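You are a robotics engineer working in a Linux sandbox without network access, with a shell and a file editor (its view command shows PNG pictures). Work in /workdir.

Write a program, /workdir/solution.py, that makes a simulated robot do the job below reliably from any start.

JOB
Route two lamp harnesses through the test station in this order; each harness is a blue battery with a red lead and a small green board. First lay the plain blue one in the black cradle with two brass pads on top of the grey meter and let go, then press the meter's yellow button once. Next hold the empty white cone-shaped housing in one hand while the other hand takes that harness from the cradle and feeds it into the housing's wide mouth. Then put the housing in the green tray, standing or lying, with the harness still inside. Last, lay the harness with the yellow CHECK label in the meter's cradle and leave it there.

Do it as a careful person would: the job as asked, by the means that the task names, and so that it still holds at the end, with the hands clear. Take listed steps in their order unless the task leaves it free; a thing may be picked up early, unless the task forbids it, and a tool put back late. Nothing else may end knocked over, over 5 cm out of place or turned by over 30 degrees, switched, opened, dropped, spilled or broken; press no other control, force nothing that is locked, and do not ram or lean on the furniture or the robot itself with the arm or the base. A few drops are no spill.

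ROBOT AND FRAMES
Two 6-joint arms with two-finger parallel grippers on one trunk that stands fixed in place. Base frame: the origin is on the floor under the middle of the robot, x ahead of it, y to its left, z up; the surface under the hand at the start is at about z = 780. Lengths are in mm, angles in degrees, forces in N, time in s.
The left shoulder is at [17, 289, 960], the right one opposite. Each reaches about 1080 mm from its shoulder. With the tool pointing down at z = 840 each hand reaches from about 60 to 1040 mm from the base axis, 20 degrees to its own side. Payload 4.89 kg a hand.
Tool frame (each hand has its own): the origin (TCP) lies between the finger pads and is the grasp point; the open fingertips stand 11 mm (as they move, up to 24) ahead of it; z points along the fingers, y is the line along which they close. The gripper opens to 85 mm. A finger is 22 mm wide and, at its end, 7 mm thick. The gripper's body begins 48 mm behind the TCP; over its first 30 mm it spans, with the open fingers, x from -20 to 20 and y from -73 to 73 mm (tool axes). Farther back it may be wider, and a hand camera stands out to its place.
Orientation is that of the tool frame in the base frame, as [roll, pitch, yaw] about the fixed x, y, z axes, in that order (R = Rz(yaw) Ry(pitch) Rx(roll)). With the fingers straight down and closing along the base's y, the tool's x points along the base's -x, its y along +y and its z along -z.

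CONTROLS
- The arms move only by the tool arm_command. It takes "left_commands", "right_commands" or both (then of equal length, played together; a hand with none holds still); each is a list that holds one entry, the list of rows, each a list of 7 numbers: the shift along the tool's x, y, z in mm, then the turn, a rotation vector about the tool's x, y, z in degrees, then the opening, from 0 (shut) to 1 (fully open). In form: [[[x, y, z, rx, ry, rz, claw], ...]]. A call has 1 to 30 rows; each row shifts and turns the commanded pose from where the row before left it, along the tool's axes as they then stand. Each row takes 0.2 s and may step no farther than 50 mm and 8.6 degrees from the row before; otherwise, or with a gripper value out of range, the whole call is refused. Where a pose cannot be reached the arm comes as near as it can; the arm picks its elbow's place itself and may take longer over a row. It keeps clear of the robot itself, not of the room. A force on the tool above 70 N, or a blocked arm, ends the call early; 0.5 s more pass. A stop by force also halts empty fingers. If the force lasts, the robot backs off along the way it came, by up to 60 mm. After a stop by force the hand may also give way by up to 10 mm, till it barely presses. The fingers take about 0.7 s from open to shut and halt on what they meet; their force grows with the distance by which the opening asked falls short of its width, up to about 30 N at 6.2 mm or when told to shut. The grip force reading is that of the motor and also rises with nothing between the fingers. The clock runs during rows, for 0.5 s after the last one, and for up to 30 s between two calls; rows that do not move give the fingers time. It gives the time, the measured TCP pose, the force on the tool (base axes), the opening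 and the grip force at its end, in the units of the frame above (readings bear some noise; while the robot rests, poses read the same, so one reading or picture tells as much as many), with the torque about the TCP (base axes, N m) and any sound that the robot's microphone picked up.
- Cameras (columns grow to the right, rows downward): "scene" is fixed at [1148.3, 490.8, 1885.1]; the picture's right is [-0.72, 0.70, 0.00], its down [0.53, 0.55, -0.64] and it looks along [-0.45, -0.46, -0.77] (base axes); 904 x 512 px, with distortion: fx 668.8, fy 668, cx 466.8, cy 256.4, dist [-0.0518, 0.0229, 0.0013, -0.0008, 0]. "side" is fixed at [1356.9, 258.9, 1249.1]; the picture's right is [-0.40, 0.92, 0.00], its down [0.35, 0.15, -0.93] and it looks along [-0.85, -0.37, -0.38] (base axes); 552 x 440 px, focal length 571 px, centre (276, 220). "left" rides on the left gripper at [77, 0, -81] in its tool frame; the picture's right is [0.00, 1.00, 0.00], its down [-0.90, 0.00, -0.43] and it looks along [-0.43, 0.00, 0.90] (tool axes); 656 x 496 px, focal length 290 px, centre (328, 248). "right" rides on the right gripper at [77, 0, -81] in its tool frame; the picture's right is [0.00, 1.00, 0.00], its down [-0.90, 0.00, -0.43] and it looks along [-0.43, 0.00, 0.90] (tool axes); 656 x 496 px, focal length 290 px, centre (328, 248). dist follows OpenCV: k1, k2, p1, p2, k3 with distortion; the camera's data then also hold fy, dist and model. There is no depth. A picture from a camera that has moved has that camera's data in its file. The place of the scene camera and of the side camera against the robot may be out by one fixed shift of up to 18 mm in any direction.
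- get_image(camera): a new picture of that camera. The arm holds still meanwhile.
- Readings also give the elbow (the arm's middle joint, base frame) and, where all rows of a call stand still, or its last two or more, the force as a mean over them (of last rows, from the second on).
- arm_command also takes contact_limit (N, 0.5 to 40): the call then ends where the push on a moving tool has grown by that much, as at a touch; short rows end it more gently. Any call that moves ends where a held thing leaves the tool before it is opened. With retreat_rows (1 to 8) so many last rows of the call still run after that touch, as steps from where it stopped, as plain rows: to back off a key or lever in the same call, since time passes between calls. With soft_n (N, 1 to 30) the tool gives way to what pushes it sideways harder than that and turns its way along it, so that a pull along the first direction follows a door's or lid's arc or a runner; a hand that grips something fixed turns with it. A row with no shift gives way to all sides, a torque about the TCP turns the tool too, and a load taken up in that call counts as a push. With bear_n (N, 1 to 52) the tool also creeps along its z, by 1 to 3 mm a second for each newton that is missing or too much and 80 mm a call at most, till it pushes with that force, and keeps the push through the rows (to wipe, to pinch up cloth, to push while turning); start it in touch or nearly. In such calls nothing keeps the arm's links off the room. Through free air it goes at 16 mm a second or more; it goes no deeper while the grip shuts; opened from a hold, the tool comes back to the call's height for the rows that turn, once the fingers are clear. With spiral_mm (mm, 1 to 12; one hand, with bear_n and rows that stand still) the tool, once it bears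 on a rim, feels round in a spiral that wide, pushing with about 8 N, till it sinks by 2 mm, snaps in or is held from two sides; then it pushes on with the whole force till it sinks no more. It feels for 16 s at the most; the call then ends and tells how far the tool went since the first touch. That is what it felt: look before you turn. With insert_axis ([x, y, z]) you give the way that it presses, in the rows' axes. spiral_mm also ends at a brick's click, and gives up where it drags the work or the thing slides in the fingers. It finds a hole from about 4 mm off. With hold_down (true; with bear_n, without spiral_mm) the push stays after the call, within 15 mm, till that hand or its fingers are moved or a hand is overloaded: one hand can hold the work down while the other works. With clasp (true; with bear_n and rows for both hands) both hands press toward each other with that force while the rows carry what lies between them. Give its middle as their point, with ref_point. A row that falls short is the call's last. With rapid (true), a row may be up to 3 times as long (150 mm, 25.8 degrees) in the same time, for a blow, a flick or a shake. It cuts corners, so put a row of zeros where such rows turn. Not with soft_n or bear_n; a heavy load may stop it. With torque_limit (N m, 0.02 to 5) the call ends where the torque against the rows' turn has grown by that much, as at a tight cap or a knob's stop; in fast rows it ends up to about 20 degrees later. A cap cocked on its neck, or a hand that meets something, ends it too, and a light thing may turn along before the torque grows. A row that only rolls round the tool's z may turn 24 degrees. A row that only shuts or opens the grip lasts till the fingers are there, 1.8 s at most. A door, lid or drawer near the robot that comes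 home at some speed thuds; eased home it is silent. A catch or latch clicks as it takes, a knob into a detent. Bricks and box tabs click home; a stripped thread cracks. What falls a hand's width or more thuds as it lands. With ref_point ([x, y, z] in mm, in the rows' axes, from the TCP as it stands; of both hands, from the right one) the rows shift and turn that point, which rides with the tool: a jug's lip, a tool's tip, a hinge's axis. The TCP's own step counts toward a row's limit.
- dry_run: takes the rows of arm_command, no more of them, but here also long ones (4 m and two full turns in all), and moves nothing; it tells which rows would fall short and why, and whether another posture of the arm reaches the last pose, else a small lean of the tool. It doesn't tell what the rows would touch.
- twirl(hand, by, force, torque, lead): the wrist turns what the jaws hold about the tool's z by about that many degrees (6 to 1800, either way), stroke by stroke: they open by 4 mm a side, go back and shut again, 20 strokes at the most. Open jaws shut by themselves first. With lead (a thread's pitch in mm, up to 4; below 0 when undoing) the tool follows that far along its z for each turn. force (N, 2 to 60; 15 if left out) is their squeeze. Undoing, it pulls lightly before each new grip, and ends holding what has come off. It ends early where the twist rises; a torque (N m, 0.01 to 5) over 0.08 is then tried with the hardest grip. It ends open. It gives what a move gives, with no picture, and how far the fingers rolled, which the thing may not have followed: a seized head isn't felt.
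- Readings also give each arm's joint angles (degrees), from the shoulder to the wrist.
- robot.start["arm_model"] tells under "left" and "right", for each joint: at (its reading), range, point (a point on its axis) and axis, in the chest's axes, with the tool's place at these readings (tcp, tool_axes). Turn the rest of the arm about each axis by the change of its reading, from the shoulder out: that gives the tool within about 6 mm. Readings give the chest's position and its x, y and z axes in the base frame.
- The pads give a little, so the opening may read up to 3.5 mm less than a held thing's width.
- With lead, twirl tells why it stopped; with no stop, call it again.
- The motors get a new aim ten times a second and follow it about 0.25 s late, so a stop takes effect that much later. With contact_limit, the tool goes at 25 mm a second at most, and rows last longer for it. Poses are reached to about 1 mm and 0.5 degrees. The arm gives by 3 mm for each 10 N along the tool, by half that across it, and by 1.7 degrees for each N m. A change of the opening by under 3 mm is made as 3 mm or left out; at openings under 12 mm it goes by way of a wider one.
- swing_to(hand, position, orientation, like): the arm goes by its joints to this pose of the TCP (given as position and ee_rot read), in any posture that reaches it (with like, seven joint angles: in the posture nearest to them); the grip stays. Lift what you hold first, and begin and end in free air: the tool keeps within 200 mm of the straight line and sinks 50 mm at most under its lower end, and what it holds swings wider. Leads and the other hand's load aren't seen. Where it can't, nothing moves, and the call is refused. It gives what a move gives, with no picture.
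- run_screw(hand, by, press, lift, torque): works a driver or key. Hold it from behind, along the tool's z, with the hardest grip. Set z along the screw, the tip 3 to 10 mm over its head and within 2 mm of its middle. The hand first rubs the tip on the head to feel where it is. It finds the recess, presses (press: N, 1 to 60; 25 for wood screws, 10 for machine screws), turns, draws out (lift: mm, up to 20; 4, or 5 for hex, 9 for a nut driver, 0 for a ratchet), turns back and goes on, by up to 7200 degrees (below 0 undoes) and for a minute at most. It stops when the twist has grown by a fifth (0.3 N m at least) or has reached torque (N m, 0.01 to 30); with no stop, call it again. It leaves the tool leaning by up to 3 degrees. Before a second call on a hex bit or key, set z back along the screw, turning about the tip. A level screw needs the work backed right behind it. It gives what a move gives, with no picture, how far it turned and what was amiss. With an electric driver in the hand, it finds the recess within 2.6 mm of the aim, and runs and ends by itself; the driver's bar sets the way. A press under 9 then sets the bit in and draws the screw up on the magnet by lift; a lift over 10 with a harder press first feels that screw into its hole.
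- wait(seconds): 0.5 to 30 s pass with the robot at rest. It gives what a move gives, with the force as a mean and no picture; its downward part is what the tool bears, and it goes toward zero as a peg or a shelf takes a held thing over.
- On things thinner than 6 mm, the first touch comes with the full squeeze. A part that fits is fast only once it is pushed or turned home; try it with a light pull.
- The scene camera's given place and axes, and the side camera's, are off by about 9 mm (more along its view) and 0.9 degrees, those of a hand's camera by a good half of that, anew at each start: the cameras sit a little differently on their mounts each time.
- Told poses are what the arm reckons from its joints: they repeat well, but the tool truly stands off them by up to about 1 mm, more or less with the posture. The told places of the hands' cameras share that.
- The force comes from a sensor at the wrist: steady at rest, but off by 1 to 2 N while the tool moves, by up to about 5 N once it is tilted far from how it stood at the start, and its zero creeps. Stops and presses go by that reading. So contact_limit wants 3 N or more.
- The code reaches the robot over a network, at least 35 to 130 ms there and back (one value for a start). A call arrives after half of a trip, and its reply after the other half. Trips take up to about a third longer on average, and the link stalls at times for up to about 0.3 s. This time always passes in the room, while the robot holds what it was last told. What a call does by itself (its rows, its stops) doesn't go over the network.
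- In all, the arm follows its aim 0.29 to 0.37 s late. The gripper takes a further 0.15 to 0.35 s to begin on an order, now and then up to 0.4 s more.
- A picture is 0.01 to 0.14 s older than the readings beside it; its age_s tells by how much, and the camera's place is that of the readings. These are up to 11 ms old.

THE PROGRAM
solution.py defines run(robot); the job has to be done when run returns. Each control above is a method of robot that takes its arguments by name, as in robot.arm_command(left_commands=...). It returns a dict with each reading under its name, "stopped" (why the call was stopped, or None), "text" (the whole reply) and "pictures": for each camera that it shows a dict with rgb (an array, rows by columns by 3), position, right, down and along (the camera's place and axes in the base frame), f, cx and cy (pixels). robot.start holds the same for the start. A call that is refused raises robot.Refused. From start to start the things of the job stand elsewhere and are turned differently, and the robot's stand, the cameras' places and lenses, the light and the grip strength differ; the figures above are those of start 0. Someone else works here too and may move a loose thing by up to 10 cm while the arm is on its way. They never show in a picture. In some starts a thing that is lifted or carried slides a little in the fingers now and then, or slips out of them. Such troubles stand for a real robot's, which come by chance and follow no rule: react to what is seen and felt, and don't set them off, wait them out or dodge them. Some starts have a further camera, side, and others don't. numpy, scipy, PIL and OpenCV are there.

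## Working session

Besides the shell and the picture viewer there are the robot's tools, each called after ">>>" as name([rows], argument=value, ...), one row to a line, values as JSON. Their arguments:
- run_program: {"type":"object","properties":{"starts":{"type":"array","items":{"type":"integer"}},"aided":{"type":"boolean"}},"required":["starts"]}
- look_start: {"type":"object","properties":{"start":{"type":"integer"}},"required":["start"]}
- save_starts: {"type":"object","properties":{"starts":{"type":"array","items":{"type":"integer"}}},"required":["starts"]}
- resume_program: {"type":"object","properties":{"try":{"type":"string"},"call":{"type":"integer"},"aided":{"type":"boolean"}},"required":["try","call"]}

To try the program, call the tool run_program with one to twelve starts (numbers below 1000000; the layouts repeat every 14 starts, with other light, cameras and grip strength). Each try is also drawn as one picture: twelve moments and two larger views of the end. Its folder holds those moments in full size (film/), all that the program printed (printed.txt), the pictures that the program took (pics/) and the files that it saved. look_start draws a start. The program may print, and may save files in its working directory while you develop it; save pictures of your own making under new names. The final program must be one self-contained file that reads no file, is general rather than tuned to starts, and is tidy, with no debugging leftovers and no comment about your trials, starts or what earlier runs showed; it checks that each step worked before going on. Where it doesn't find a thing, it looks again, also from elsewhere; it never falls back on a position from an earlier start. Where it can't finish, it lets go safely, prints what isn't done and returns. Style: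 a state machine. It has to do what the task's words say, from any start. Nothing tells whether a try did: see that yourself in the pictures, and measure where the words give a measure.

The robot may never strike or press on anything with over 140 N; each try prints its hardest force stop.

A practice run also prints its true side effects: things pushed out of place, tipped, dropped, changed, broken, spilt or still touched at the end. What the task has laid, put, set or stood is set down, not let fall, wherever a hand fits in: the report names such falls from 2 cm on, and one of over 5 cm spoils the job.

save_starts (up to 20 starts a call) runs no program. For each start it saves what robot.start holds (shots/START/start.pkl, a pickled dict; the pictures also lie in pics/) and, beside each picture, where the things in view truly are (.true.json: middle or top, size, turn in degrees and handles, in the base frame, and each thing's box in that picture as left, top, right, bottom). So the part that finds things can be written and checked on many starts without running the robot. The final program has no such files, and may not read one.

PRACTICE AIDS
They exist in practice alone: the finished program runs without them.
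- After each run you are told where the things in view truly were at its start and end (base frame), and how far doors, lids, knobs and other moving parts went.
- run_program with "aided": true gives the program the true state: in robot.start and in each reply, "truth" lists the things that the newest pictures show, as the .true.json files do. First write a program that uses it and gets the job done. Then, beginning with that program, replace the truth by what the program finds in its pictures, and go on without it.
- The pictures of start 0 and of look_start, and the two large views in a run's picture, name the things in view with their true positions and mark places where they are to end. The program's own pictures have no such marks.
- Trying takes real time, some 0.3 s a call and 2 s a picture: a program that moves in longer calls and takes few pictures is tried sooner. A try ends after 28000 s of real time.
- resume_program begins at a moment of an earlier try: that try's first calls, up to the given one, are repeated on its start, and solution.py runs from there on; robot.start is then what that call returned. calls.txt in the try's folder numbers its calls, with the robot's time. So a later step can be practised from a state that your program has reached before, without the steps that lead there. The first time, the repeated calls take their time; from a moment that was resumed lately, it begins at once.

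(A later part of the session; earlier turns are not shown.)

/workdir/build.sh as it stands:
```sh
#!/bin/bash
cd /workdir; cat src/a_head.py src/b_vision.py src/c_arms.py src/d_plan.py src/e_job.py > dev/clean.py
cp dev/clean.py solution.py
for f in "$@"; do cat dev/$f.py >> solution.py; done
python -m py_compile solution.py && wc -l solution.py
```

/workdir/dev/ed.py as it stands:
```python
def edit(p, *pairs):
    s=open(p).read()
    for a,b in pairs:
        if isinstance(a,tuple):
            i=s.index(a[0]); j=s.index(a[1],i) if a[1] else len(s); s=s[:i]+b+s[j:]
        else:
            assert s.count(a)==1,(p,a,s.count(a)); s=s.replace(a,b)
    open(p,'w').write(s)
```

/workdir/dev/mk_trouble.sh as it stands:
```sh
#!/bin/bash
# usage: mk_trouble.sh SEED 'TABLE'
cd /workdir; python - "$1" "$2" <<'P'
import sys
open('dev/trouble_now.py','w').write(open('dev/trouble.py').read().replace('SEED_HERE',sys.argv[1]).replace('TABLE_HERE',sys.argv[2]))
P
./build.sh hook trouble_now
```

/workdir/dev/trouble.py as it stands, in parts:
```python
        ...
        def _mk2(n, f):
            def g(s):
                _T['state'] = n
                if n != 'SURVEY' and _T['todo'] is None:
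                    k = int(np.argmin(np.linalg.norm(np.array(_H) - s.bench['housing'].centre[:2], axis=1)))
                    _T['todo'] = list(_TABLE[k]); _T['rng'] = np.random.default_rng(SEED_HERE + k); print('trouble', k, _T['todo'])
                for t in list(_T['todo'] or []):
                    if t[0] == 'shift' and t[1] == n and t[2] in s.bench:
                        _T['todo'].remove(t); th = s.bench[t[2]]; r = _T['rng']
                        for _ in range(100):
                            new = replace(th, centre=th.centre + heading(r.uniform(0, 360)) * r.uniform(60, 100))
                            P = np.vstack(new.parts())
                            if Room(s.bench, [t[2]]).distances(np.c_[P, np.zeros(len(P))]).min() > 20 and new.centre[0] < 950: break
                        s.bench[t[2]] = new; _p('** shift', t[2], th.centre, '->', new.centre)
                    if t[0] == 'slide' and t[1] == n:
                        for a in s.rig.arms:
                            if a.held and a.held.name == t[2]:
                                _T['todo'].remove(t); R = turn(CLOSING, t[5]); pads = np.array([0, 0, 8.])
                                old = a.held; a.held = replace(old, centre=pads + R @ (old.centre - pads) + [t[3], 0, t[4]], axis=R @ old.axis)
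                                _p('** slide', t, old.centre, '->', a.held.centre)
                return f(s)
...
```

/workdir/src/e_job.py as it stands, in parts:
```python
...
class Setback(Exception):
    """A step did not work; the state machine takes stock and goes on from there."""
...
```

```bash
cd /workdir; sed -n 76,100p dev/mock.py | cut -c1-200; (OMP_NUM_THREADS=1 python dev/mock.py 0 28 > /tmp/m1.txt 2>&1 &  OMP_NUM_THREADS=1 python dev/mock.py 2000 2030 > /tmp/m2.txt 2>&1; wait); cut -c1-150 /tmp/m1.txt | tail -45; echo; grep -c . /tmp/m2.txt; grep -v "done" /tmp/m2.txt | cut -c1-200 | head -40
```

```text
Rig.close_on=co
YAW=float(sys.argv[3]) if len(sys.argv)>3 else 30
for n in range(int(sys.argv[1]),int(sys.argv[2])):
    t0=time.time(); m=Mock(n,np.random.default_rng(n) if 14<=n<1000 or n>=2000 else None); LOG.clear()
    m.victim=LOOSE[(n//14)%4]; vic=m.victim
    import io,contextlib; o=io.StringIO()
    with contextlib.redirect_stdout(o): j=Job(m); j.run()
    L=o.getvalue().splitlines()
    if n<14 or len(L)>1 or len(LOG)>15: print(n,m.desc,vic if m.rng else '',' '.join(LOG),f'sim {m.t:.0f}s calls {m.calls} sep {m.minsep:.0f} cpu {time.time()-t0:.0f}s',(len(L)-1,sorted(set(L[:-1]))) 
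print('ran',n)
0   [12] r0/45 r75/45 Hl-80 [-18] r75/45 l-0/19 [12] r0/45 r75/45 sim 126s calls 58 sep 6 cpu 6s  
1   Hl-80 [12] r0/45 r50/45 [-18] r50/45 l75/19 [12] r0/45 r45/45 sim 128s calls 59 sep 6 cpu 5s  
2   [12] r0/45 r50/45 Hl-60 [-18] r50/45 l-45/19 [12] r0/45 r45/45 sim 133s calls 60 sep 6 cpu 5s  
3   Hl-80 [12] r0/45 r75/45 [-18] r75/45 l-0/19 [12] r0/45 r75/45 sim 132s calls 59 sep 6 cpu 8s  
4   [12] r0/55 r50/55 Hl-70 [-18] r50/45 l90/19 [12] r0/55 r50/55 sim 137s calls 60 sep 6 cpu 5s  
5   [12] l0/45 l-85/45 Hr80 [-18] l-85/45 r-45/19 [12] r0/45 r75/45 sim 125s calls 58 sep 6 cpu 8s  
6   [12] r0/45 r55/45 Hl60 [-18] r55/45 l-0/19 [12] r0/45 r65/45 sim 144s calls 62 sep 6 cpu 6s  
7   [12] r0/45 r85/45 Hl-80 [-18] r85/45 l75/19 [12] r0/45 r75/45 sim 129s calls 59 sep 6 cpu 8s  
8   [12] r0/45 r50/45 Hr40 r60/55 Hl-60 [-18] r50/45 l120/19 [12] r0/45 r45/45 sim 151s calls 69 sep 6 cpu 5s  
9   [12] r0/45 r55/45 Hl-80 [-18] r55/45 l105/19 [12] r0/45 r65/45 sim 127s calls 59 sep 6 cpu 6s  
10   [12] r0/45 r90/45 Hl-90 [-18] r90/45 l-60/19 [12] r0/45 r75/45 sim 130s calls 59 sep 6 cpu 8s  
11   [12] r0/45 r60/45 Hl-60 [-18] r60/45 l30/19 [12] r0/45 r75/45 sim 126s calls 57 sep 6 cpu 7s  
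12   [12] r0/45 r50/45 Hl-70 [-18] r50/45 l-15/19 [12] r0/45 r45/45 sim 129s calls 59 sep 6 cpu 5s  
13   [12] r0/45 r50/45 Hl-80 [-18] r50/45 l-0/19 [12] r0/45 r45/45 sim 129s calls 58 sep 6 cpu 5s  
ran 27

1
ran 2029
```

```bash
cd /workdir; python - <<'E'
import sys; sys.path.insert(0,'dev')
from ed import edit
edit('dev/trouble.py',("""                    if t[0] == 'slide'""","""                    if t[0] == 'fail' and t[1] == n:
                        s.MOST_SETBACKS = 0; raise Setback('staged')
                    if t[0] == 'slide'"""))
E
dev/mk_trouble.sh 7 "{1:[('drop','LAY_PLAIN',PLAIN,.85)],3:[('drop','LAY_PLAIN',PLAIN,.99)],2:[('drop','LAY_SUSPECT',SUSPECT,.99)],10:[('drop','LAY_SUSPECT',SUSPECT,.99)],0:[('slide','LAY_SUSPECT',SUSPECT,4,3,10),('slide','FEED',PLAIN,4,4,10)],9:[('fail','FEED')]}"
```

```text
1726 solution.py
```

>>> run_program(starts=[421,437,436,444,434,443])

```text
start 421: the program ran to its end; ended at 282 s after 143 calls; force stops 0; side effects: none; picture: runs/019_start421/film.png
truly, at the start (base frame, mm): battery middle [738.0, 100.0, 789.0], turned -90.0 degrees; meter cradle top [1005.0, -20.0, 836.0], turned -90.0 degrees; yellow test button middle [932.0, -65.0, 835.0], slid to -0.0 (shut 0.0, open 4.0); empty housing middle [685.0, 31.0, 816.0], turned -144.0 degrees; green pass tray top [446.0, -196.0, 784.0], turned -13.0 degrees; suspect battery middle [738.0, 220.0, 789.0], turned -90.0 degrees; green pass tray middle [446.0, -196.0, 805.0], turned -13.0 degrees; driver board middle [718.0, 191.0, 782.0], turned to -0.0 degrees (shut 0.0, open 170.0); driver board middle [720.0, 77.0, 782.0], turned to -0.0 degrees (shut 0.0, open 170.0)
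truly, at the end (base frame, mm): battery middle [436.0, -194.0, 798.0], turned 72.0 degrees; meter cradle top [1005.0, -20.0, 836.0], turned -90.0 degrees; yellow test button middle [932.0, -65.0, 835.0], slid to -0.0 (shut 0.0, open 4.0); empty housing middle [443.0, -199.0, 806.0], turned 81.0 degrees; green pass tray top [446.0, -196.0, 784.0], turned -13.0 degrees; suspect battery middle [1005.0, -20.0, 845.0], turned -45.0 degrees; battery lead middle [982.0, -49.0, 844.0], turned to 0.3 degrees (shut 0.0, open 110.0); battery lead middle [979.0, -57.0, 843.0], turned to -0.0 degrees (shut 0.0, open 110.0); driver board middle [1012.0, -54.0, 837.0], turned to -0.1 degrees (shut 0.0, open 170.0); battery lead middle [994.0, -65.0, 840.0], turned to -0.2 degrees (shut 0.0, open 110.0); battery lead middle [985.0, -65.0, 841.0], turned to 0.1 degrees (shut 0.0, open 110.0); tester mains switch middle [923.0, 210.0, 812.0], turned to -24.0 degrees (shut -24.0, open 24.0)
truly, parts that move: yellow test button slides from 0 (shut) to 4 (open) mm: -0 at the start, -0 to 4 on the way, -0 at the end; driver board turns from 0 (shut) to 170 (open) degrees: -0 at the start, -0 to -0 on the way, -0 at the end; driver board turns from 0 (shut) to 170 (open) degrees: -0 at the start, -0 to -0 on the way, -0 at the end; tester mains switch turns from -24 (shut) to 24 (open) degrees: -24 at the start, -24 to -24 on the way, -24 at the end; driver board turns from 0 (shut) to 170 (open) degrees: -0 at the start, -0.1 to -0 on the way, -0.1 at the end; battery lead turns from 0 (shut) to 110 (open) degrees: -0 at the start, -0 to -0 on the way, -0 at the end; battery lead turns from 0 (shut) to 110 (open) degrees: -0 at the start, -0 to -0 on the way, -0 at the end; battery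 lead turns from 0 (shut) to 110 (open) degrees: 0.2 at the start, 0.2 to 0.2 on the way, 0.2 at the end
trouble 1 [('drop', 'LAY_PLAIN', 'plain harness', 0.85)]
LAY_PLAIN: the plain harness slipped from the right hand
The job is done.

start 437: the program ran to its end; ended at 259 s after 122 calls; force stops 0; side effects: none; picture: runs/019_start437/film.png
truly, at the start (base frame, mm): battery middle [688.0, 50.0, 789.0], turned -90.0 degrees; meter cradle top [955.0, -70.0, 836.0], turned -90.0 degrees; yellow test button middle [882.0, -115.0, 835.0], slid to -0.0 (shut 0.0, open 4.0); empty housing middle [573.0, 48.0, 816.0], turned 49.0 degrees; green pass tray top [527.0, -320.0, 784.0], turned 89.0 degrees; suspect battery middle [688.0, 170.0, 789.0], turned -90.0 degrees; green pass tray middle [527.0, -320.0, 805.0], turned 89.0 degrees; driver board middle [668.0, 141.0, 782.0], turned to -0.0 degrees (shut 0.0, open 170.0); driver board middle [670.0, 27.0, 782.0], turned to -0.0 degrees (shut 0.0, open 170.0)
truly, at the end (base frame, mm): battery middle [523.0, -315.0, 798.0], turned 86.0 degrees; meter cradle top [955.0, -70.0, 836.0], turned -90.0 degrees; yellow test button middle [882.0, -115.0, 835.0], slid to -0.0 (shut 0.0, open 4.0); empty housing middle [528.0, -317.0, 806.0], turned -74.0 degrees; green pass tray top [527.0, -320.0, 784.0], turned 89.0 degrees; suspect battery middle [944.0, -71.0, 845.0], turned -15.0 degrees; battery lead middle [938.0, -108.0, 844.0], turned to -0.2 degrees (shut 0.0, open 110.0); battery lead middle [941.0, -116.0, 843.0], turned to -0.1 degrees (shut 0.0, open 110.0); driver board middle [967.0, -97.0, 837.0], turned to -0.0 degrees (shut 0.0, open 170.0); battery lead middle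 [957.0, -116.0, 840.0], turned to 0.5 degrees (shut 0.0, open 110.0); battery lead middle [949.0, -120.0, 841.0], turned to 0.2 degrees (shut 0.0, open 110.0); tester mains switch middle [873.0, 160.0, 812.0], turned to -24.0 degrees (shut -24.0, open 24.0)
truly, parts that move: yellow test button slides from 0 (shut) to 4 (open) mm: -0 at the start, -0 to 4 on the way, -0 at the end; driver board turns from 0 (shut) to 170 (open) degrees: -0 at the start, -0 to -0 on the way, -0 at the end; driver board turns from 0 (shut) to 170 (open) degrees: -0 at the start, -0 to -0 on the way, -0 at the end; tester mains switch turns from -24 (shut) to 24 (open) degrees: -24 at the start, -24 to -24 on the way, -24 at the end; battery lead turns from 0 (shut) to 110 (open) degrees: 0.2 at the start, -0.2 to 0.2 on the way, -0.2 at the end; red air valve lever turns from 0 (shut) to 90 (open) degrees: 0 at the start, 0 to 0 on the way, 0 at the end; battery lead turns from 0 (shut) to 110 (open) degrees: -0 at the start, -0 to -0 on the way, -0 at the end; battery lead turns from 0 (shut) to 110 (open) degrees: 0 at the start, 0 to 0 on the way, 0 at the end
trouble 3 [('drop', 'LAY_PLAIN', 'plain harness', 0.99)]
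LAY_PLAIN: the plain harness slipped from the right hand
The job is done.

start 436: the program ran to its end; ended at 251 s after 116 calls; force stops 0; side effects: none; picture: runs/019_start436/film.png
truly, at the start (base frame, mm): battery middle [738.0, 100.0, 789.0], turned -90.0 degrees; meter cradle top [1005.0, -20.0, 836.0], turned -90.0 degrees; yellow test button middle [932.0, -65.0, 835.0], slid to -0.0 (shut 0.0, open 4.0); empty housing middle [811.0, -79.0, 816.0], turned -180.0 degrees; green pass tray top [518.0, -40.0, 784.0], turned 41.0 degrees; suspect battery middle [738.0, 220.0, 789.0], turned -90.0 degrees; green pass tray middle [518.0, -40.0, 805.0], turned 41.0 degrees; driver board middle [718.0, 191.0, 782.0], turned to -0.0 degrees (shut 0.0, open 170.0); driver board middle [720.0, 77.0, 782.0], turned to -0.0 degrees (shut 0.0, open 170.0)
truly, at the end (base frame, mm): battery middle [510.0, -38.0, 798.0], turned 133.0 degrees; meter cradle top [1005.0, -20.0, 836.0], turned -90.0 degrees; yellow test button middle [932.0, -65.0, 835.0], slid to -0.0 (shut 0.0, open 4.0); empty housing middle [513.0, -34.0, 806.0], turned 128.0 degrees; green pass tray top [518.0, -40.0, 784.0], turned 41.0 degrees; suspect battery middle [1003.0, -19.0, 845.0], turned -39.0 degrees; battery lead middle [983.0, -50.0, 844.0], turned to 3.2 degrees (shut 0.0, open 110.0); battery lead middle [998.0, -60.0, 843.0], turned to -3.6 degrees (shut 0.0, open 110.0); driver board middle [1009.0, -43.0, 839.0], turned to 15.5 degrees (shut 0.0, open 170.0); battery lead middle [982.0, -59.0, 844.0], turned to -8.0 degrees (shut 0.0, open 110.0); battery lead middle [989.0, -64.0, 844.0], turned to 18.8 degrees (shut 0.0, open 110.0); tester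 mains switch middle [923.0, 210.0, 812.0], turned to -24.0 degrees (shut -24.0, open 24.0); hand brush middle [1400.0, 149.0, 1059.0], turned -82.0 degrees
truly, parts that move: yellow test button slides from 0 (shut) to 4 (open) mm: -0 at the start, -0 to 4 on the way, -0 at the end; driver board turns from 0 (shut) to 170 (open) degrees: -0 at the start, -0 to -0 on the way, -0 at the end; driver board turns from 0 (shut) to 170 (open) degrees: -0 at the start, -0 to -0 on the way, -0 at the end; tester mains switch turns from -24 (shut) to 24 (open) degrees: -24 at the start, -24 to -24 on the way, -24 at the end; battery lead turns from 0 (shut) to 110 (open) degrees: -0 at the start, -0 to -0 on the way, -0 at the end; battery lead turns from 0 (shut) to 110 (open) degrees: 0.2 at the start, 0.2 to 0.2 on the way, 0.2 at the end; battery lead turns from 0 (shut) to 110 (open) degrees: -0 at the start, -0 to -0 on the way, -0 at the end; battery lead turns from 0 (shut) to 110 (open) degrees: -0 at the start, -0 to -0 on the way, -0 at the end
trouble 2 [('drop', 'LAY_SUSPECT', 'CHECK harness', 0.99)]
LAY_SUSPECT: the CHECK harness slipped from the right hand
The job is done.

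start 444: the program ran to its end; ended at 263 s after 121 calls; force stops 0; side effects: none; picture: runs/019_start444/film.png
truly, at the start (base frame, mm): battery middle [638.0, 50.0, 789.0], turned -90.0 degrees; meter cradle top [905.0, -70.0, 836.0], turned -90.0 degrees; yellow test button middle [832.0, -115.0, 835.0], slid to -0.0 (shut 0.0, open 4.0); empty housing middle [770.0, -189.0, 816.0], turned -76.0 degrees; green pass tray top [383.0, -284.0, 784.0], turned 25.0 degrees; suspect battery middle [638.0, 170.0, 789.0], turned -90.0 degrees; green pass tray middle [383.0, -284.0, 805.0], turned 25.0 degrees; driver board middle [618.0, 141.0, 782.0], turned to -0.0 degrees (shut 0.0, open 170.0); driver board middle [620.0, 27.0, 782.0], turned to -0.0 degrees (shut 0.0, open 170.0)
truly, at the end (base frame, mm): battery middle [374.0, -287.0, 798.0], turned 128.0 degrees; meter cradle top [905.0, -70.0, 836.0], turned -90.0 degrees; yellow test button middle [832.0, -115.0, 835.0], slid to -0.0 (shut 0.0, open 4.0); empty housing middle [382.0, -281.0, 806.0], turned -105.0 degrees; green pass tray top [383.0, -284.0, 784.0], turned 25.0 degrees; suspect battery middle [897.0, -68.0, 849.0], turned 7.0 degrees; battery lead middle [904.0, -105.0, 846.0], turned to 0.9 degrees (shut 0.0, open 110.0); battery lead middle [909.0, -112.0, 843.0], turned to -16.4 degrees (shut 0.0, open 110.0); driver board middle [899.0, -80.0, 837.0], turned to -16.9 degrees (shut 0.0, open 170.0); battery lead middle [911.0, -109.0, 841.0], turned to 71.6 degrees (shut 0.0, open 110.0); tester mains switch middle [823.0, 160.0, 812.0], turned to -24.0 degrees (shut -24.0, open 24.0)
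truly, parts that move: yellow test button slides from 0 (shut) to 4 (open) mm: -0 at the start, -0 to 4 on the way, -0 at the end; driver board turns from 0 (shut) to 170 (open) degrees: -0 at the start, -0 to -0 on the way, -0 at the end; driver board turns from 0 (shut) to 170 (open) degrees: -0 at the start, -0 to -0 on the way, -0 at the end; tester mains switch turns from -24 (shut) to 24 (open) degrees: -24 at the start, -24 to -24 on the way, -24 at the end; battery lead turns from 0 (shut) to 110 (open) degrees: 0.2 at the start, 0 to 0.2 on the way, 0 at the end; red air valve lever turns from 0 (shut) to 90 (open) degrees: 0 at the start, 0 to 0 on the way, 0 at the end; battery lead turns from 0 (shut) to 110 (open) degrees: -0 at the start, -0 to 0.6 on the way, 0.6 at the end; battery lead turns from 0 (shut) to 110 (open) degrees: 0.2 at the start, 0.2 to 0.2 on the way, 0.2 at the end
trouble 10 [('drop', 'LAY_SUSPECT', 'CHECK harness', 0.99)]
LAY_SUSPECT: the CHECK harness slipped from the right hand
The job is done.

start 434: the program ran to its end; ended at 223 s after 106 calls; force stops 0; side effects: none; picture: runs/019_start434/film.png
truly, at the start (base frame, mm): battery middle [688.0, 50.0, 789.0], turned -90.0 degrees; meter cradle top [955.0, -70.0, 836.0], turned -90.0 degrees; yellow test button middle [882.0, -115.0, 835.0], slid to -0.0 (shut 0.0, open 4.0); empty housing middle [633.0, -223.0, 816.0], turned 130.0 degrees; green pass tray top [457.0, -70.0, 784.0], turned -94.0 degrees; suspect battery middle [688.0, 170.0, 789.0], turned -90.0 degrees; driver board middle [668.0, 141.0, 782.0], turned to -0.0 degrees (shut 0.0, open 170.0); driver board middle [670.0, 27.0, 782.0], turned to -0.0 degrees (shut 0.0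, open 170.0); green pass tray middle [457.0, -70.0, 805.0], turned -94.0 degrees
truly, at the end (base frame, mm): battery middle [464.0, -73.0, 798.0], turned -175.0 degrees; meter cradle top [955.0, -70.0, 836.0], turned -90.0 degrees; yellow test button middle [882.0, -115.0, 835.0], slid to -0.0 (shut 0.0, open 4.0); empty housing middle [464.0, -67.0, 806.0], turned 138.0 degrees; green pass tray top [457.0, -70.0, 784.0], turned -94.0 degrees; suspect battery middle [946.0, -68.0, 845.0], turned -15.0 degrees; battery lead middle [941.0, -104.0, 844.0], turned to 0.4 degrees (shut 0.0, open 110.0); battery lead middle [943.0, -113.0, 843.0], turned to -0.0 degrees (shut 0.0, open 110.0); driver board middle [969.0, -93.0, 837.0], turned to -0.0 degrees (shut 0.0, open 170.0); battery lead middle [960.0, -112.0, 840.0], turned to -0.2 degrees (shut 0.0, open 110.0); battery lead middle [952.0, -117.0, 841.0], turned to -0.0 degrees (shut 0.0, open 110.0); tester mains switch middle [873.0, 160.0, 812.0], turned to -24.0 degrees (shut -24.0, open 24.0); press ram middle [826.0, 654.0, 1079.0], slid to 0.0 (shut 0.0, open 105.0); hand brush middle [1350.0, 99.0, 1059.0], turned -82.0 degrees
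truly, parts that move: yellow test button slides from 0 (shut) to 4 (open) mm: -0 at the start, -0 to 4 on the way, -0 at the end; driver board turns from 0 (shut) to 170 (open) degrees: -0 at the start, -0 to -0 on the way, -0 at the end; driver board turns from 0 (shut) to 170 (open) degrees: -0 at the start, -0 to -0 on the way, -0 at the end; tester mains switch turns from -24 (shut) to 24 (open) degrees: -24 at the start, -24 to -24 on the way, -24 at the end; battery lead turns from 0 (shut) to 110 (open) degrees: -0 at the start, -0 to -0 on the way, -0 at the end; battery lead turns from 0 (shut) to 110 (open) degrees: 0.2 at the start, 0.2 to 0.2 on the way, 0.2 at the end; battery lead turns from 0 (shut) to 110 (open) degrees: -0 at the start, -0 to -0 on the way, -0 at the end; battery lead turns from 0 (shut) to 110 (open) degrees: -0 at the start, -0 to -0 on the way, -0 at the end
trouble 0 [('slide', 'LAY_SUSPECT', 'CHECK harness', 4, 3, 10), ('slide', 'FEED', 'plain harness', 4, 4, 10)]
The job is done.

start 443: the program ran to its end; ended at 147 s after 75 calls; force stops 0; side effects: none; picture: runs/019_start443/film.png
truly, at the start (base frame, mm): battery middle [688.0, 150.0, 789.0], turned -90.0 degrees; meter cradle top [955.0, 30.0, 836.0], turned -90.0 degrees; yellow test button middle [882.0, -15.0, 835.0], slid to -0.0 (shut 0.0, open 4.0); empty housing middle [718.0, -59.0, 816.0], turned 34.0 degrees; green pass tray top [409.0, -114.0, 784.0], turned 15.0 degrees; suspect battery middle [688.0, 270.0, 789.0], turned -90.0 degrees; driver board middle [668.0, 241.0, 782.0], turned to -0.0 degrees (shut 0.0, open 170.0); green pass tray middle [409.0, -114.0, 805.0], turned 15.0 degrees; driver board middle [670.0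, 127.0, 782.0], turned to -0.0 degrees (shut 0.0, open 170.0)
truly, at the end (base frame, mm): battery middle [778.0, -121.0, 789.0], turned -30.0 degrees; meter cradle top [955.0, 30.0, 836.0], turned -90.0 degrees; yellow test button middle [882.0, -15.0, 835.0], slid to -0.0 (shut 0.0, open 4.0); empty housing middle [777.0, 160.0, 816.0], turned 34.0 degrees; green pass tray top [409.0, -114.0, 784.0], turned 15.0 degrees; suspect battery middle [688.0, 270.0, 789.0], turned -90.0 degrees; battery lead middle [763.0, -155.0, 789.0], turned to -0.8 degrees (shut 0.0, open 110.0); battery lead middle [763.0, -164.0, 787.0], turned to 3.4 degrees (shut 0.0, open 110.0); battery lead middle [770.0, -169.0, 786.0], turned to -4.2 degrees (shut 0.0, open 110.0); battery lead middle [777.0, -167.0, 785.0], turned to -1.8 degrees (shut 0.0, open 110.0); driver board middle [791.0, -151.0, 782.0], turned to -0.9 degrees (shut 0.0, open 170.0); tester mains switch middle [873.0, 260.0, 812.0], turned to -24.0 degrees (shut -24.0, open 24.0); driver board middle [668.0, 241.0, 782.0], turned to -0.0 degrees (shut 0.0, open 170.0); battery lead middle [648.0, 246.0, 785.0], turned to 0.0 degrees (shut 0.0, open 110.0); battery lead middle [651.0, 266.0, 789.0], turned to 0.0 degrees (shut 0.0, open 110.0); battery lead middle [643.0, 262.0, 787.0], turned to 0.0 degrees (shut 0.0, open 110.0)
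truly, parts that move: yellow test button slides from 0 (shut) to 4 (open) mm: -0 at the start, -0 to 4 on the way, -0 at the end; driver board turns from 0 (shut) to 170 (open) degrees: -0 at the start, -0 to -0 on the way, -0 at the end; driver board turns from 0 (shut) to 170 (open) degrees: -0 at the start, -0 to -0 on the way, -0 at the end; tester mains switch turns from -24 (shut) to 24 (open) degrees: -24 at the start, -24 to -24 on the way, -24 at the end; battery lead turns from 0 (shut) to 110 (open) degrees: -0 at the start, -0 to -0 on the way, -0 at the end; battery lead turns from 0 (shut) to 110 (open) degrees: 0.2 at the start, 0.2 to 0.2 on the way, 0.2 at the end; battery lead turns from 0 (shut) to 110 (open) degrees: -0 at the start, -0 to 0.2 on the way, 0.2 at the end; battery lead turns from 0 (shut) to 110 (open) degrees: -0 at the start, -0 to -0 on the way, -0 at the end
trouble 9 [('fail', 'FEED')]
FEED: staged
Not done: feeding it into the housing, putting the housing in the tray, laying the CHECK harness in the cradle
```

```bash
cd /workdir; ./build.sh; cmp solution.py dev/clean.py && echo same; grep -n -i "open(\|debug\|truth\|trial\|TODO\|start [0-9]" solution.py; grep -n "print(" solution.py; python - <<'E'
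import numpy as np
r=np.random.default_rng(); s=[int(14*r.integers(40,71000)+k) for k in r.permutation(14)]; print(s,[x%14 for x in s])
E
md5sum solution.py
```

```text
1613 solution.py
same
1372:                print(f"{state.name}: {setback}")
1546:        print("The job is done.")
1572:                print(f"GIVE_UP: {setback}")
1577:        print("Not done:", ", ".join(step for step, done in steps.items() if not done) or "clearing the hands")
[217214, 428206, 710818, 285229, 2199, 712958, 400750, 309364, 104345, 81253, 775465, 596511, 15815, 18604] [4, 2, 10, 7, 1, 8, 0, 6, 3, 11, 5, 13, 9, 12]
68d737dfb041550246f5b240d4e73534  solution.py
```

>>> run_program(starts=[217214,428206,710818,285229,2199,712958,400750])

```text
start 217214: the program ran to its end; ended at 247 s after 119 calls; force stops 0; side effects: none; picture: runs/020_start217214/film.png
truly, at the start (base frame, mm): battery middle [738.0, 150.0, 789.0], turned -90.0 degrees; meter cradle top [1005.0, 30.0, 836.0], turned -90.0 degrees; yellow test button middle [932.0, -15.0, 835.0], slid to -0.0 (shut 0.0, open 4.0); empty housing middle [761.0, -229.0, 816.0], turned -5.0 degrees; green pass tray top [447.0, -159.0, 784.0], turned -179.0 degrees; suspect battery middle [738.0, 270.0, 789.0], turned -90.0 degrees; driver board middle [718.0, 241.0, 782.0], turned to -0.0 degrees (shut 0.0, open 170.0); driver board middle [720.0, 127.0, 782.0], turned to -0.0 degrees (shut 0.0, open 170.0); tester mains switch middle [923.0, 260.0, 812.0], turned to -24.0 degrees (shut -24.0, open 24.0); green pass tray middle [447.0, -159.0, 805.0], turned -179.0 degrees
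truly, at the end (base frame, mm): battery middle [439.0, -154.0, 798.0], turned 90.0 degrees; meter cradle top [1005.0, 30.0, 836.0], turned -90.0 degrees; yellow test button middle [932.0, -15.0, 835.0], slid to -0.0 (shut 0.0, open 4.0); empty housing middle [446.0, -153.0, 806.0], turned -97.0 degrees; green pass tray top [447.0, -159.0, 784.0], turned -179.0 degrees; suspect battery middle [1005.0, 29.0, 845.0], turned -39.0 degrees; battery lead middle [984.0, -2.0, 844.0], turned to 0.3 degrees (shut 0.0, open 110.0); battery lead middle [983.0, -10.0, 843.0], turned to -0.2 degrees (shut 0.0, open 110.0); driver board middle [1015.0, -3.0, 837.0], turned to -0.1 degrees (shut 0.0, open 170.0); battery lead middle [989.0, -17.0, 841.0], turned to 0.1 degrees (shut 0.0, open 110.0); battery lead middle [998.0, -17.0, 840.0], turned to 0.9 degrees (shut 0.0, open 110.0); tester mains switch middle [923.0, 260.0, 812.0], turned to -24.0 degrees (shut -24.0, open 24.0)
truly, parts that move: yellow test button slides from 0 (shut) to 4 (open) mm: -0 at the start, -0 to 4 on the way, -0 at the end; driver board turns from 0 (shut) to 170 (open) degrees: -0 at the start, -0 to -0 on the way, -0 at the end; driver board turns from 0 (shut) to 170 (open) degrees: -0 at the start, -1.2 to -0 on the way, -1.2 at the end; tester mains switch turns from -24 (shut) to 24 (open) degrees: -24 at the start, -24 to -24 on the way, -24 at the end; battery lead turns from 0 (shut) to 110 (open) degrees: 0.2 at the start, 0.2 to 1.2 on the way, 1.2 at the end; battery lead turns from 0 (shut) to 110 (open) degrees: -0 at the start, -0 to -0 on the way, -0 at the end; battery lead turns from 0 (shut) to 110 (open) degrees: -0 at the start, -0 to 0.4 on the way, 0.3 at the end; battery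 lead turns from 0 (shut) to 110 (open) degrees: -0 at the start, -0.4 to -0 on the way, -0.4 at the end
The job is done.

start 428206: the program ran to its end; ended at 268 s after 123 calls; force stops 0; side effects: none; picture: runs/020_start428206/film.png
truly, at the start (base frame, mm): battery middle [738.0, 100.0, 789.0], turned -90.0 degrees; meter cradle top [1005.0, -20.0, 836.0], turned -90.0 degrees; yellow test button middle [932.0, -65.0, 835.0], slid to -0.0 (shut 0.0, open 4.0); empty housing middle [811.0, -79.0, 816.0], turned -180.0 degrees; green pass tray top [518.0, -40.0, 784.0], turned 41.0 degrees; suspect battery middle [738.0, 220.0, 789.0], turned -90.0 degrees; driver board middle [718.0, 191.0, 782.0], turned to -0.0 degrees (shut 0.0, open 170.0); green pass tray middle [518.0, -40.0, 805.0], turned 41.0 degrees; driver board middle [720.0, 77.0, 782.0], turned to -0.0 degrees (shut 0.0, open 170.0)
truly, at the end (base frame, mm): battery middle [513.0, -41.0, 798.0], turned 131.0 degrees; meter cradle top [1005.0, -20.0, 836.0], turned -90.0 degrees; yellow test button middle [932.0, -65.0, 835.0], slid to -0.0 (shut 0.0, open 4.0); empty housing middle [518.0, -39.0, 806.0], turned 131.0 degrees; green pass tray top [518.0, -40.0, 784.0], turned 41.0 degrees; suspect battery middle [1004.0, -20.0, 845.0], turned -45.0 degrees; battery lead middle [981.0, -48.0, 844.0], turned to 0.8 degrees (shut 0.0, open 110.0); battery lead middle [978.0, -57.0, 843.0], turned to -0.1 degrees (shut 0.0, open 110.0); driver board middle [1011.0, -53.0, 837.0], turned to -0.0 degrees (shut 0.0, open 170.0); battery lead middle [993.0, -65.0, 840.0], turned to -0.4 degrees (shut 0.0, open 110.0); battery lead middle [984.0, -65.0, 841.0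], turned to 0.2 degrees (shut 0.0, open 110.0); tester mains switch middle [923.0, 210.0, 812.0], turned to -24.0 degrees (shut -24.0, open 24.0)
truly, parts that move: yellow test button slides from 0 (shut) to 4 (open) mm: -0 at the start, -0 to 4 on the way, -0 at the end; driver board turns from 0 (shut) to 170 (open) degrees: -0 at the start, -0 to -0 on the way, -0 at the end; driver board turns from 0 (shut) to 170 (open) degrees: -0 at the start, -0 to -0 on the way, -0 at the end; tester mains switch turns from -24 (shut) to 24 (open) degrees: -24 at the start, -24 to -24 on the way, -24 at the end; battery lead turns from 0 (shut) to 110 (open) degrees: -0 at the start, -0 to -0 on the way, -0 at the end; battery lead turns from 0 (shut) to 110 (open) degrees: -0 at the start, -0 to -0 on the way, -0 at the end; battery lead turns from 0 (shut) to 110 (open) degrees: 0.2 at the start, 0.2 to 0.2 on the way, 0.2 at the end; battery lead turns from 0 (shut) to 110 (open) degrees: -0 at the start, -0 to -0 on the way, -0 at the end
The job is done.

start 710818: the program ran to its end; ended at 235 s after 106 calls; force stops 0; side effects: none; picture: runs/020_start710818/film.png
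truly, at the start (base frame, mm): battery middle [638.0, 50.0, 789.0], turned -90.0 degrees; meter cradle top [905.0, -70.0, 836.0], turned -90.0 degrees; yellow test button middle [832.0, -115.0, 835.0], slid to -0.0 (shut 0.0, open 4.0); empty housing middle [770.0, -189.0, 816.0], turned -76.0 degrees; green pass tray top [383.0, -284.0, 784.0], turned 25.0 degrees; suspect battery middle [638.0, 170.0, 789.0], turned -90.0 degrees; driver board middle [618.0, 141.0, 782.0], turned to -0.0 degrees (shut 0.0, open 170.0); driver board middle [620.0, 27.0, 782.0], turned to -0.0 degrees (shut 0.0, open 170.0); green pass tray middle [383.0, -284.0, 805.0], turned 25.0 degrees
truly, at the end (base frame, mm): battery middle [368.0, -284.0, 798.0], turned 120.0 degrees; meter cradle top [905.0, -70.0, 836.0], turned -90.0 degrees; yellow test button middle [832.0, -115.0, 835.0], slid to -0.0 (shut 0.0, open 4.0); empty housing middle [377.0, -278.0, 806.0], turned -109.0 degrees; green pass tray top [383.0, -284.0, 784.0], turned 25.0 degrees; suspect battery middle [895.0, -69.0, 845.0], turned -16.0 degrees; battery lead middle [888.0, -105.0, 844.0], turned to -0.3 degrees (shut 0.0, open 110.0); battery lead middle [891.0, -114.0, 843.0], turned to -0.8 degrees (shut 0.0, open 110.0); driver board middle [917.0, -95.0, 838.0], turned to 2.6 degrees (shut 0.0, open 170.0); battery lead middle [907.0, -114.0, 841.0], turned to 0.2 degrees (shut 0.0, open 110.0); battery lead middle [899.0, -118.0, 842.0], turned to -0.2 degrees (shut 0.0, open 110.0); tester mains switch middle [823.0, 160.0, 812.0], turned to -24.0 degrees (shut -24.0, open 24.0); press ram middle [776.0, 654.0, 1079.0], slid to 0.0 (shut 0.0, open 105.0); thin nylon block middle [706.0, 672.0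, 840.0], turned -78.0 degrees; air hose middle [833.0, 684.0, 913.0]; green press button middle [696.0, 759.0, 857.0], slid to -0.0 (shut 0.0, open 5.0)
truly, parts that move: yellow test button slides from 0 (shut) to 4 (open) mm: -0 at the start, -0 to 3 on the way, -0 at the end; driver board turns from 0 (shut) to 170 (open) degrees: -0 at the start, -0 to -0 on the way, -0 at the end; driver board turns from 0 (shut) to 170 (open) degrees: -0 at the start, -0 to -0 on the way, -0 at the end; tester mains switch turns from -24 (shut) to 24 (open) degrees: -24 at the start, -24 to -24 on the way, -24 at the end; driver board turns from 0 (shut) to 170 (open) degrees: -0 at the start, -14.4 to 2.6 on the way, 2.6 at the end; red air valve lever turns from 0 (shut) to 90 (open) degrees: 0 at the start, 0 to 0 on the way, 0 at the end; battery lead turns from 0 (shut) to 110 (open) degrees: -0 at the start, -0 to 0.3 on the way, 0.3 at the end; battery lead turns from 0 (shut) to 110 (open) degrees: 0.2 at the start, 0.2 to 0.2 on the way, 0.2 at the end
The job is done.

start 285229: the program ran to its end; ended at 250 s after 118 calls; force stops 0; side effects: none; picture: runs/020_start285229/film.png
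truly, at the start (base frame, mm): battery middle [638.0, 100.0, 789.0], turned -90.0 degrees; meter cradle top [905.0, -20.0, 836.0], turned -90.0 degrees; yellow test button middle [832.0, -65.0, 835.0], slid to -0.0 (shut 0.0, open 4.0); empty housing middle [661.0, -186.0, 816.0], turned -140.0 degrees; green pass tray top [416.0, -8.0, 784.0], turned 161.0 degrees; suspect battery middle [638.0, 220.0, 789.0], turned -90.0 degrees; driver board middle [618.0, 191.0, 782.0], turned to -0.0 degrees (shut 0.0, open 170.0); driver board middle [620.0, 77.0, 782.0], turned to -0.0 degrees (shut 0.0, open 170.0); green pass tray middle [416.0, -8.0, 805.0], turned 161.0 degrees; tester mains switch middle [823.0, 210.0, 812.0], turned to -24.0 degrees (shut -24.0, open 24.0)
truly, at the end (base frame, mm): battery middle [415.0, -3.0, 798.0], turned 74.0 degrees; meter cradle top [905.0, -20.0, 836.0], turned -90.0 degrees; yellow test button middle [832.0, -65.0, 835.0], slid to -0.0 (shut 0.0, open 4.0); empty housing middle [420.0, -3.0, 806.0], turned 86.0 degrees; green pass tray top [416.0, -8.0, 784.0], turned 161.0 degrees; suspect battery middle [897.0, -21.0, 845.0], turned -15.0 degrees; battery lead middle [890.0, -57.0, 844.0], turned to -0.1 degrees (shut 0.0, open 110.0); battery lead middle [893.0, -66.0, 843.0], turned to 0.3 degrees (shut 0.0, open 110.0); driver board middle [919.0, -47.0, 837.0], turned to -0.1 degrees (shut 0.0, open 170.0); battery lead middle [909.0, -66.0, 840.0], turned to -0.2 degrees (shut 0.0, open 110.0); battery lead middle [901.0, -70.0, 841.0], turned to -0.1 degrees (shut 0.0, open 110.0); tester mains switch middle [823.0, 210.0, 812.0], turned to -24.0 degrees (shut -24.0, open 24.0); press ram middle [776.0, 704.0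, 1079.0], slid to 0.0 (shut 0.0, open 105.0); thin nylon block middle [706.0, 722.0, 840.0], turned -78.0 degrees; red air valve lever middle [905.0, 470.0, 885.0], turned to 0.0 degrees (shut 0.0, open 90.0); hand brush middle [1300.0, 149.0, 1059.0], turned -82.0 degrees
truly, parts that move: yellow test button slides from 0 (shut) to 4 (open) mm: -0 at the start, -0 to 3.1 on the way, -0 at the end; driver board turns from 0 (shut) to 170 (open) degrees: -0 at the start, -0.1 to -0 on the way, -0.1 at the end; driver board turns from 0 (shut) to 170 (open) degrees: -0 at the start, -0.3 to -0 on the way, -0.3 at the end; tester mains switch turns from -24 (shut) to 24 (open) degrees: -24 at the start, -24 to -24 on the way, -24 at the end; battery lead turns from 0 (shut) to 110 (open) degrees: -0 at the start, -0 to -0 on the way, -0 at the end; battery lead turns from 0 (shut) to 110 (open) degrees: 0.2 at the start, 0.2 to 0.8 on the way, 0.8 at the end; battery lead turns from 0 (shut) to 110 (open) degrees: -0 at the start, -0 to 2 on the way, 2 at the end; battery lead turns from 0 (shut) to 110 (open) degrees: -0 at the start, -1.1 to -0 on the way, -1.1 at the end
The job is done.

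start 2199: the program ran to its end; ended at 220 s after 102 calls; force stops 0; side effects: none; picture: runs/020_start2199/film.png
truly, at the start (base frame, mm): battery middle [738.0, 100.0, 789.0], turned -90.0 degrees; meter cradle top [1005.0, -20.0, 836.0], turned -90.0 degrees; yellow test button middle [932.0, -65.0, 835.0], slid to -0.0 (shut 0.0, open 4.0); empty housing middle [685.0, 31.0, 816.0], turned -144.0 degrees; green pass tray top [446.0, -196.0, 784.0], turned -13.0 degrees; suspect battery middle [738.0, 220.0, 789.0], turned -90.0 degrees; driver board middle [718.0, 191.0, 782.0], turned to -0.0 degrees (shut 0.0, open 170.0); green pass tray middle [446.0, -196.0, 805.0], turned -13.0 degrees; tester mains switch middle [923.0, 210.0, 812.0], turned to -24.0 degrees (shut -24.0, open 24.0); driver board middle [720.0, 77.0, 782.0], turned to -0.0 degrees (shut 0.0, open 170.0); sprung thread contact middle [1000.0, 256.0, 871.0], slid to -0.0 (shut 0.0, open 4.0); red air valve lever middle [1005.0, 470.0, 885.0], turned to 0.0 degrees (shut 0.0, open 90.0); press ram middle [876.0, 704.0, 1079.0], slid to 0.0 (shut 0.0, open 105.0)
truly, at the end (base frame, mm): battery middle [445.0, -196.0, 798.0], turned 75.0 degrees; meter cradle top [1005.0, -20.0, 836.0], turned -90.0 degrees; yellow test button middle [932.0, -65.0, 835.0], slid to -0.0 (shut 0.0, open 4.0); empty housing middle [449.0, -197.0, 806.0], turned 79.0 degrees; green pass tray top [446.0, -196.0, 784.0], turned -13.0 degrees; suspect battery middle [1005.0, -20.0, 845.0], turned -45.0 degrees; battery lead middle [981.0, -48.0, 844.0], turned to 0.1 degrees (shut 0.0, open 110.0); battery lead middle [979.0, -57.0, 843.0], turned to 0.2 degrees (shut 0.0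, open 110.0); driver board middle [1011.0, -53.0, 837.0], turned to -0.0 degrees (shut 0.0, open 170.0); battery lead middle [994.0, -65.0, 840.0], turned to -0.1 degrees (shut 0.0, open 110.0); battery lead middle [984.0, -65.0, 841.0], turned to 0.2 degrees (shut 0.0, open 110.0); sprung thread contact middle [1000.0, 256.0, 871.0], slid to -0.0 (shut 0.0, open 4.0); tester mains switch middle [923.0, 210.0, 812.0], turned to -24.0 degrees (shut -24.0, open 24.0)
truly, parts that move: yellow test button slides from 0 (shut) to 4 (open) mm: -0 at the start, -0 to 4 on the way, -0 at the end; driver board turns from 0 (shut) to 170 (open) degrees: -0 at the start, -0 to -0 on the way, -0 at the end; tester mains switch turns from -24 (shut) to 24 (open) degrees: -24 at the start, -24 to -24 on the way, -24 at the end; driver board turns from 0 (shut) to 170 (open) degrees: -0 at the start, -0 to -0 on the way, -0 at the end; sprung thread contact slides from 0 (shut) to 4 (open) mm: -0 at the start, -0 to -0 on the way, -0 at the end; red air valve lever turns from 0 (shut) to 90 (open) degrees: 0 at the start, 0 to 0 on the way, 0 at the end; press ram slides from 0 (shut) to 105 (open) mm: 0 at the start, 0 to 0 on the way, 0 at the end; battery lead turns from 0 (shut) to 110 (open) degrees: -0 at the start, -0 to -0 on the way, 0 at the end
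The job is done.

start 712958: the program ran to its end; ended at 243 s after 116 calls; force stops 0; side effects: none; picture: runs/020_start712958/film.png
truly, at the start (base frame, mm): battery middle [738.0, 100.0, 789.0], turned -90.0 degrees; meter cradle top [1005.0, -20.0, 836.0], turned -90.0 degrees; yellow test button middle [932.0, -65.0, 835.0], slid to -0.0 (shut 0.0, open 4.0); empty housing middle [969.0, -158.0, 816.0], turned 72.0 degrees; green pass tray top [504.0, -63.0, 784.0], turned 25.0 degrees; suspect battery middle [738.0, 220.0, 789.0], turned -90.0 degrees; driver board middle [718.0, 191.0, 782.0], turned to -0.0 degrees (shut 0.0, open 170.0); driver board middle [720.0, 77.0, 782.0], turned to -0.0 degrees (shut 0.0, open 170.0); green pass tray middle [504.0, -63.0, 805.0], turned 25.0 degrees; tester mains switch middle [923.0, 210.0, 812.0], turned to -24.0 degrees (shut -24.0, open 24.0); red air valve lever middle [1005.0, 470.0, 885.0], turned to 0.0 degrees (shut 0.0, open 90.0)
truly, at the end (base frame, mm): battery middle [495.0, -69.0, 798.0], turned 125.0 degrees; meter cradle top [1005.0, -20.0, 836.0], turned -90.0 degrees; yellow test button middle [932.0, -65.0, 835.0], slid to -0.0 (shut 0.0, open 4.0); empty housing middle [502.0, -62.0, 806.0], turned -14.0 degrees; green pass tray top [504.0, -63.0, 784.0], turned 25.0 degrees; suspect battery middle [1006.0, -20.0, 845.0], turned -44.0 degrees; battery lead middle [983.0, -49.0, 844.0], turned to -0.1 degrees (shut 0.0, open 110.0); battery lead middle [981.0, -57.0, 843.0], turned to -0.3 degrees (shut 0.0, open 110.0); driver board middle [1014.0, -53.0, 837.0], turned to -0.1 degrees (shut 0.0, open 170.0); battery lead middle [996.0, -65.0, 841.0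], turned to 0.2 degrees (shut 0.0, open 110.0); battery lead middle [987.0, -65.0, 842.0], turned to 0.2 degrees (shut 0.0, open 110.0); tester mains switch middle [923.0, 210.0, 812.0], turned to -24.0 degrees (shut -24.0, open 24.0)
truly, parts that move: yellow test button slides from 0 (shut) to 4 (open) mm: -0 at the start, -0 to 4 on the way, -0 at the end; driver board turns from 0 (shut) to 170 (open) degrees: -0 at the start, -0.1 to -0 on the way, -0.1 at the end; driver board turns from 0 (shut) to 170 (open) degrees: -0 at the start, -0 to -0 on the way, -0 at the end; tester mains switch turns from -24 (shut) to 24 (open) degrees: -24 at the start, -24 to -24 on the way, -24 at the end; red air valve lever turns from 0 (shut) to 90 (open) degrees: 0 at the start, 0 to 0 on the way, 0 at the end; battery lead turns from 0 (shut) to 110 (open) degrees: -0 at the start, -0 to -0 on the way, -0 at the end; battery lead turns from 0 (shut) to 110 (open) degrees: -0 at the start, -0 to -0 on the way, -0 at the end; battery lead turns from 0 (shut) to 110 (open) degrees: 0.2 at the start, 0.2 to 0.2 on the way, 0.2 at the end
The job is done.

start 400750: the program ran to its end; ended at 212 s after 99 calls; force stops 0; side effects: none; picture: runs/020_start400750/film.png
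truly, at the start (base frame, mm): battery middle [688.0, 50.0, 789.0], turned -90.0 degrees; meter cradle top [955.0, -70.0, 836.0], turned -90.0 degrees; yellow test button middle [882.0, -115.0, 835.0], slid to -0.0 (shut 0.0, open 4.0); empty housing middle [633.0, -223.0, 816.0], turned 130.0 degrees; green pass tray top [457.0, -70.0, 784.0], turned -94.0 degrees; suspect battery middle [688.0, 170.0, 789.0], turned -90.0 degrees; driver board middle [668.0, 141.0, 782.0], turned to -0.0 degrees (shut 0.0, open 170.0); tester mains switch middle [873.0, 160.0, 812.0], turned to -24.0 degrees (shut -24.0, open 24.0); driver board middle [670.0, 27.0, 782.0], turned to -0.0 degrees (shut 0.0, open 170.0); green pass tray middle [457.0, -70.0, 805.0], turned -94.0 degrees; red air valve lever middle [955.0, 420.0, 885.0], turned to 0.0 degrees (shut 0.0, open 90.0)
truly, at the end (base frame, mm): battery middle [452.0, -72.0, 798.0], turned -179.0 degrees; meter cradle top [955.0, -70.0, 836.0], turned -90.0 degrees; yellow test button middle [882.0, -115.0, 835.0], slid to -0.0 (shut 0.0, open 4.0); empty housing middle [450.0, -68.0, 806.0], turned 160.0 degrees; green pass tray top [457.0, -70.0, 784.0], turned -94.0 degrees; suspect battery middle [944.0, -70.0, 845.0], turned -15.0 degrees; battery lead middle [938.0, -107.0, 844.0], turned to -0.2 degrees (shut 0.0, open 110.0); battery lead middle [940.0, -116.0, 843.0], turned to 0.3 degrees (shut 0.0, open 110.0); driver board middle [967.0, -97.0, 837.0], turned to -0.0 degrees (shut 0.0, open 170.0); battery lead middle [957.0, -115.0, 840.0], turned to -0.3 degrees (shut 0.0, open 110.0); battery lead middle [949.0, -120.0, 841.0], turned to -0.1 degrees (shut 0.0, open 110.0); tester mains switch middle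 [873.0, 160.0, 812.0], turned to -24.0 degrees (shut -24.0, open 24.0); thin nylon block middle [756.0, 672.0, 840.0], turned -78.0 degrees
truly, parts that move: yellow test button slides from 0 (shut) to 4 (open) mm: -0 at the start, -0 to 4 on the way, -0 at the end; driver board turns from 0 (shut) to 170 (open) degrees: -0 at the start, -0 to -0 on the way, -0 at the end; tester mains switch turns from -24 (shut) to 24 (open) degrees: -24 at the start, -24 to -24 on the way, -24 at the end; driver board turns from 0 (shut) to 170 (open) degrees: -0 at the start, -0 to -0 on the way, -0 at the end; red air valve lever turns from 0 (shut) to 90 (open) degrees: 0 at the start, 0 to 0 on the way, 0 at the end; battery lead turns from 0 (shut) to 110 (open) degrees: -0 at the start, -0 to -0 on the way, -0 at the end; battery lead turns from 0 (shut) to 110 (open) degrees: 0.2 at the start, 0.2 to 0.2 on the way, 0.2 at the end; battery lead turns from 0 (shut) to 110 (open) degrees: -0 at the start, -0 to -0 on the way, -0 at the end
The job is done.
```

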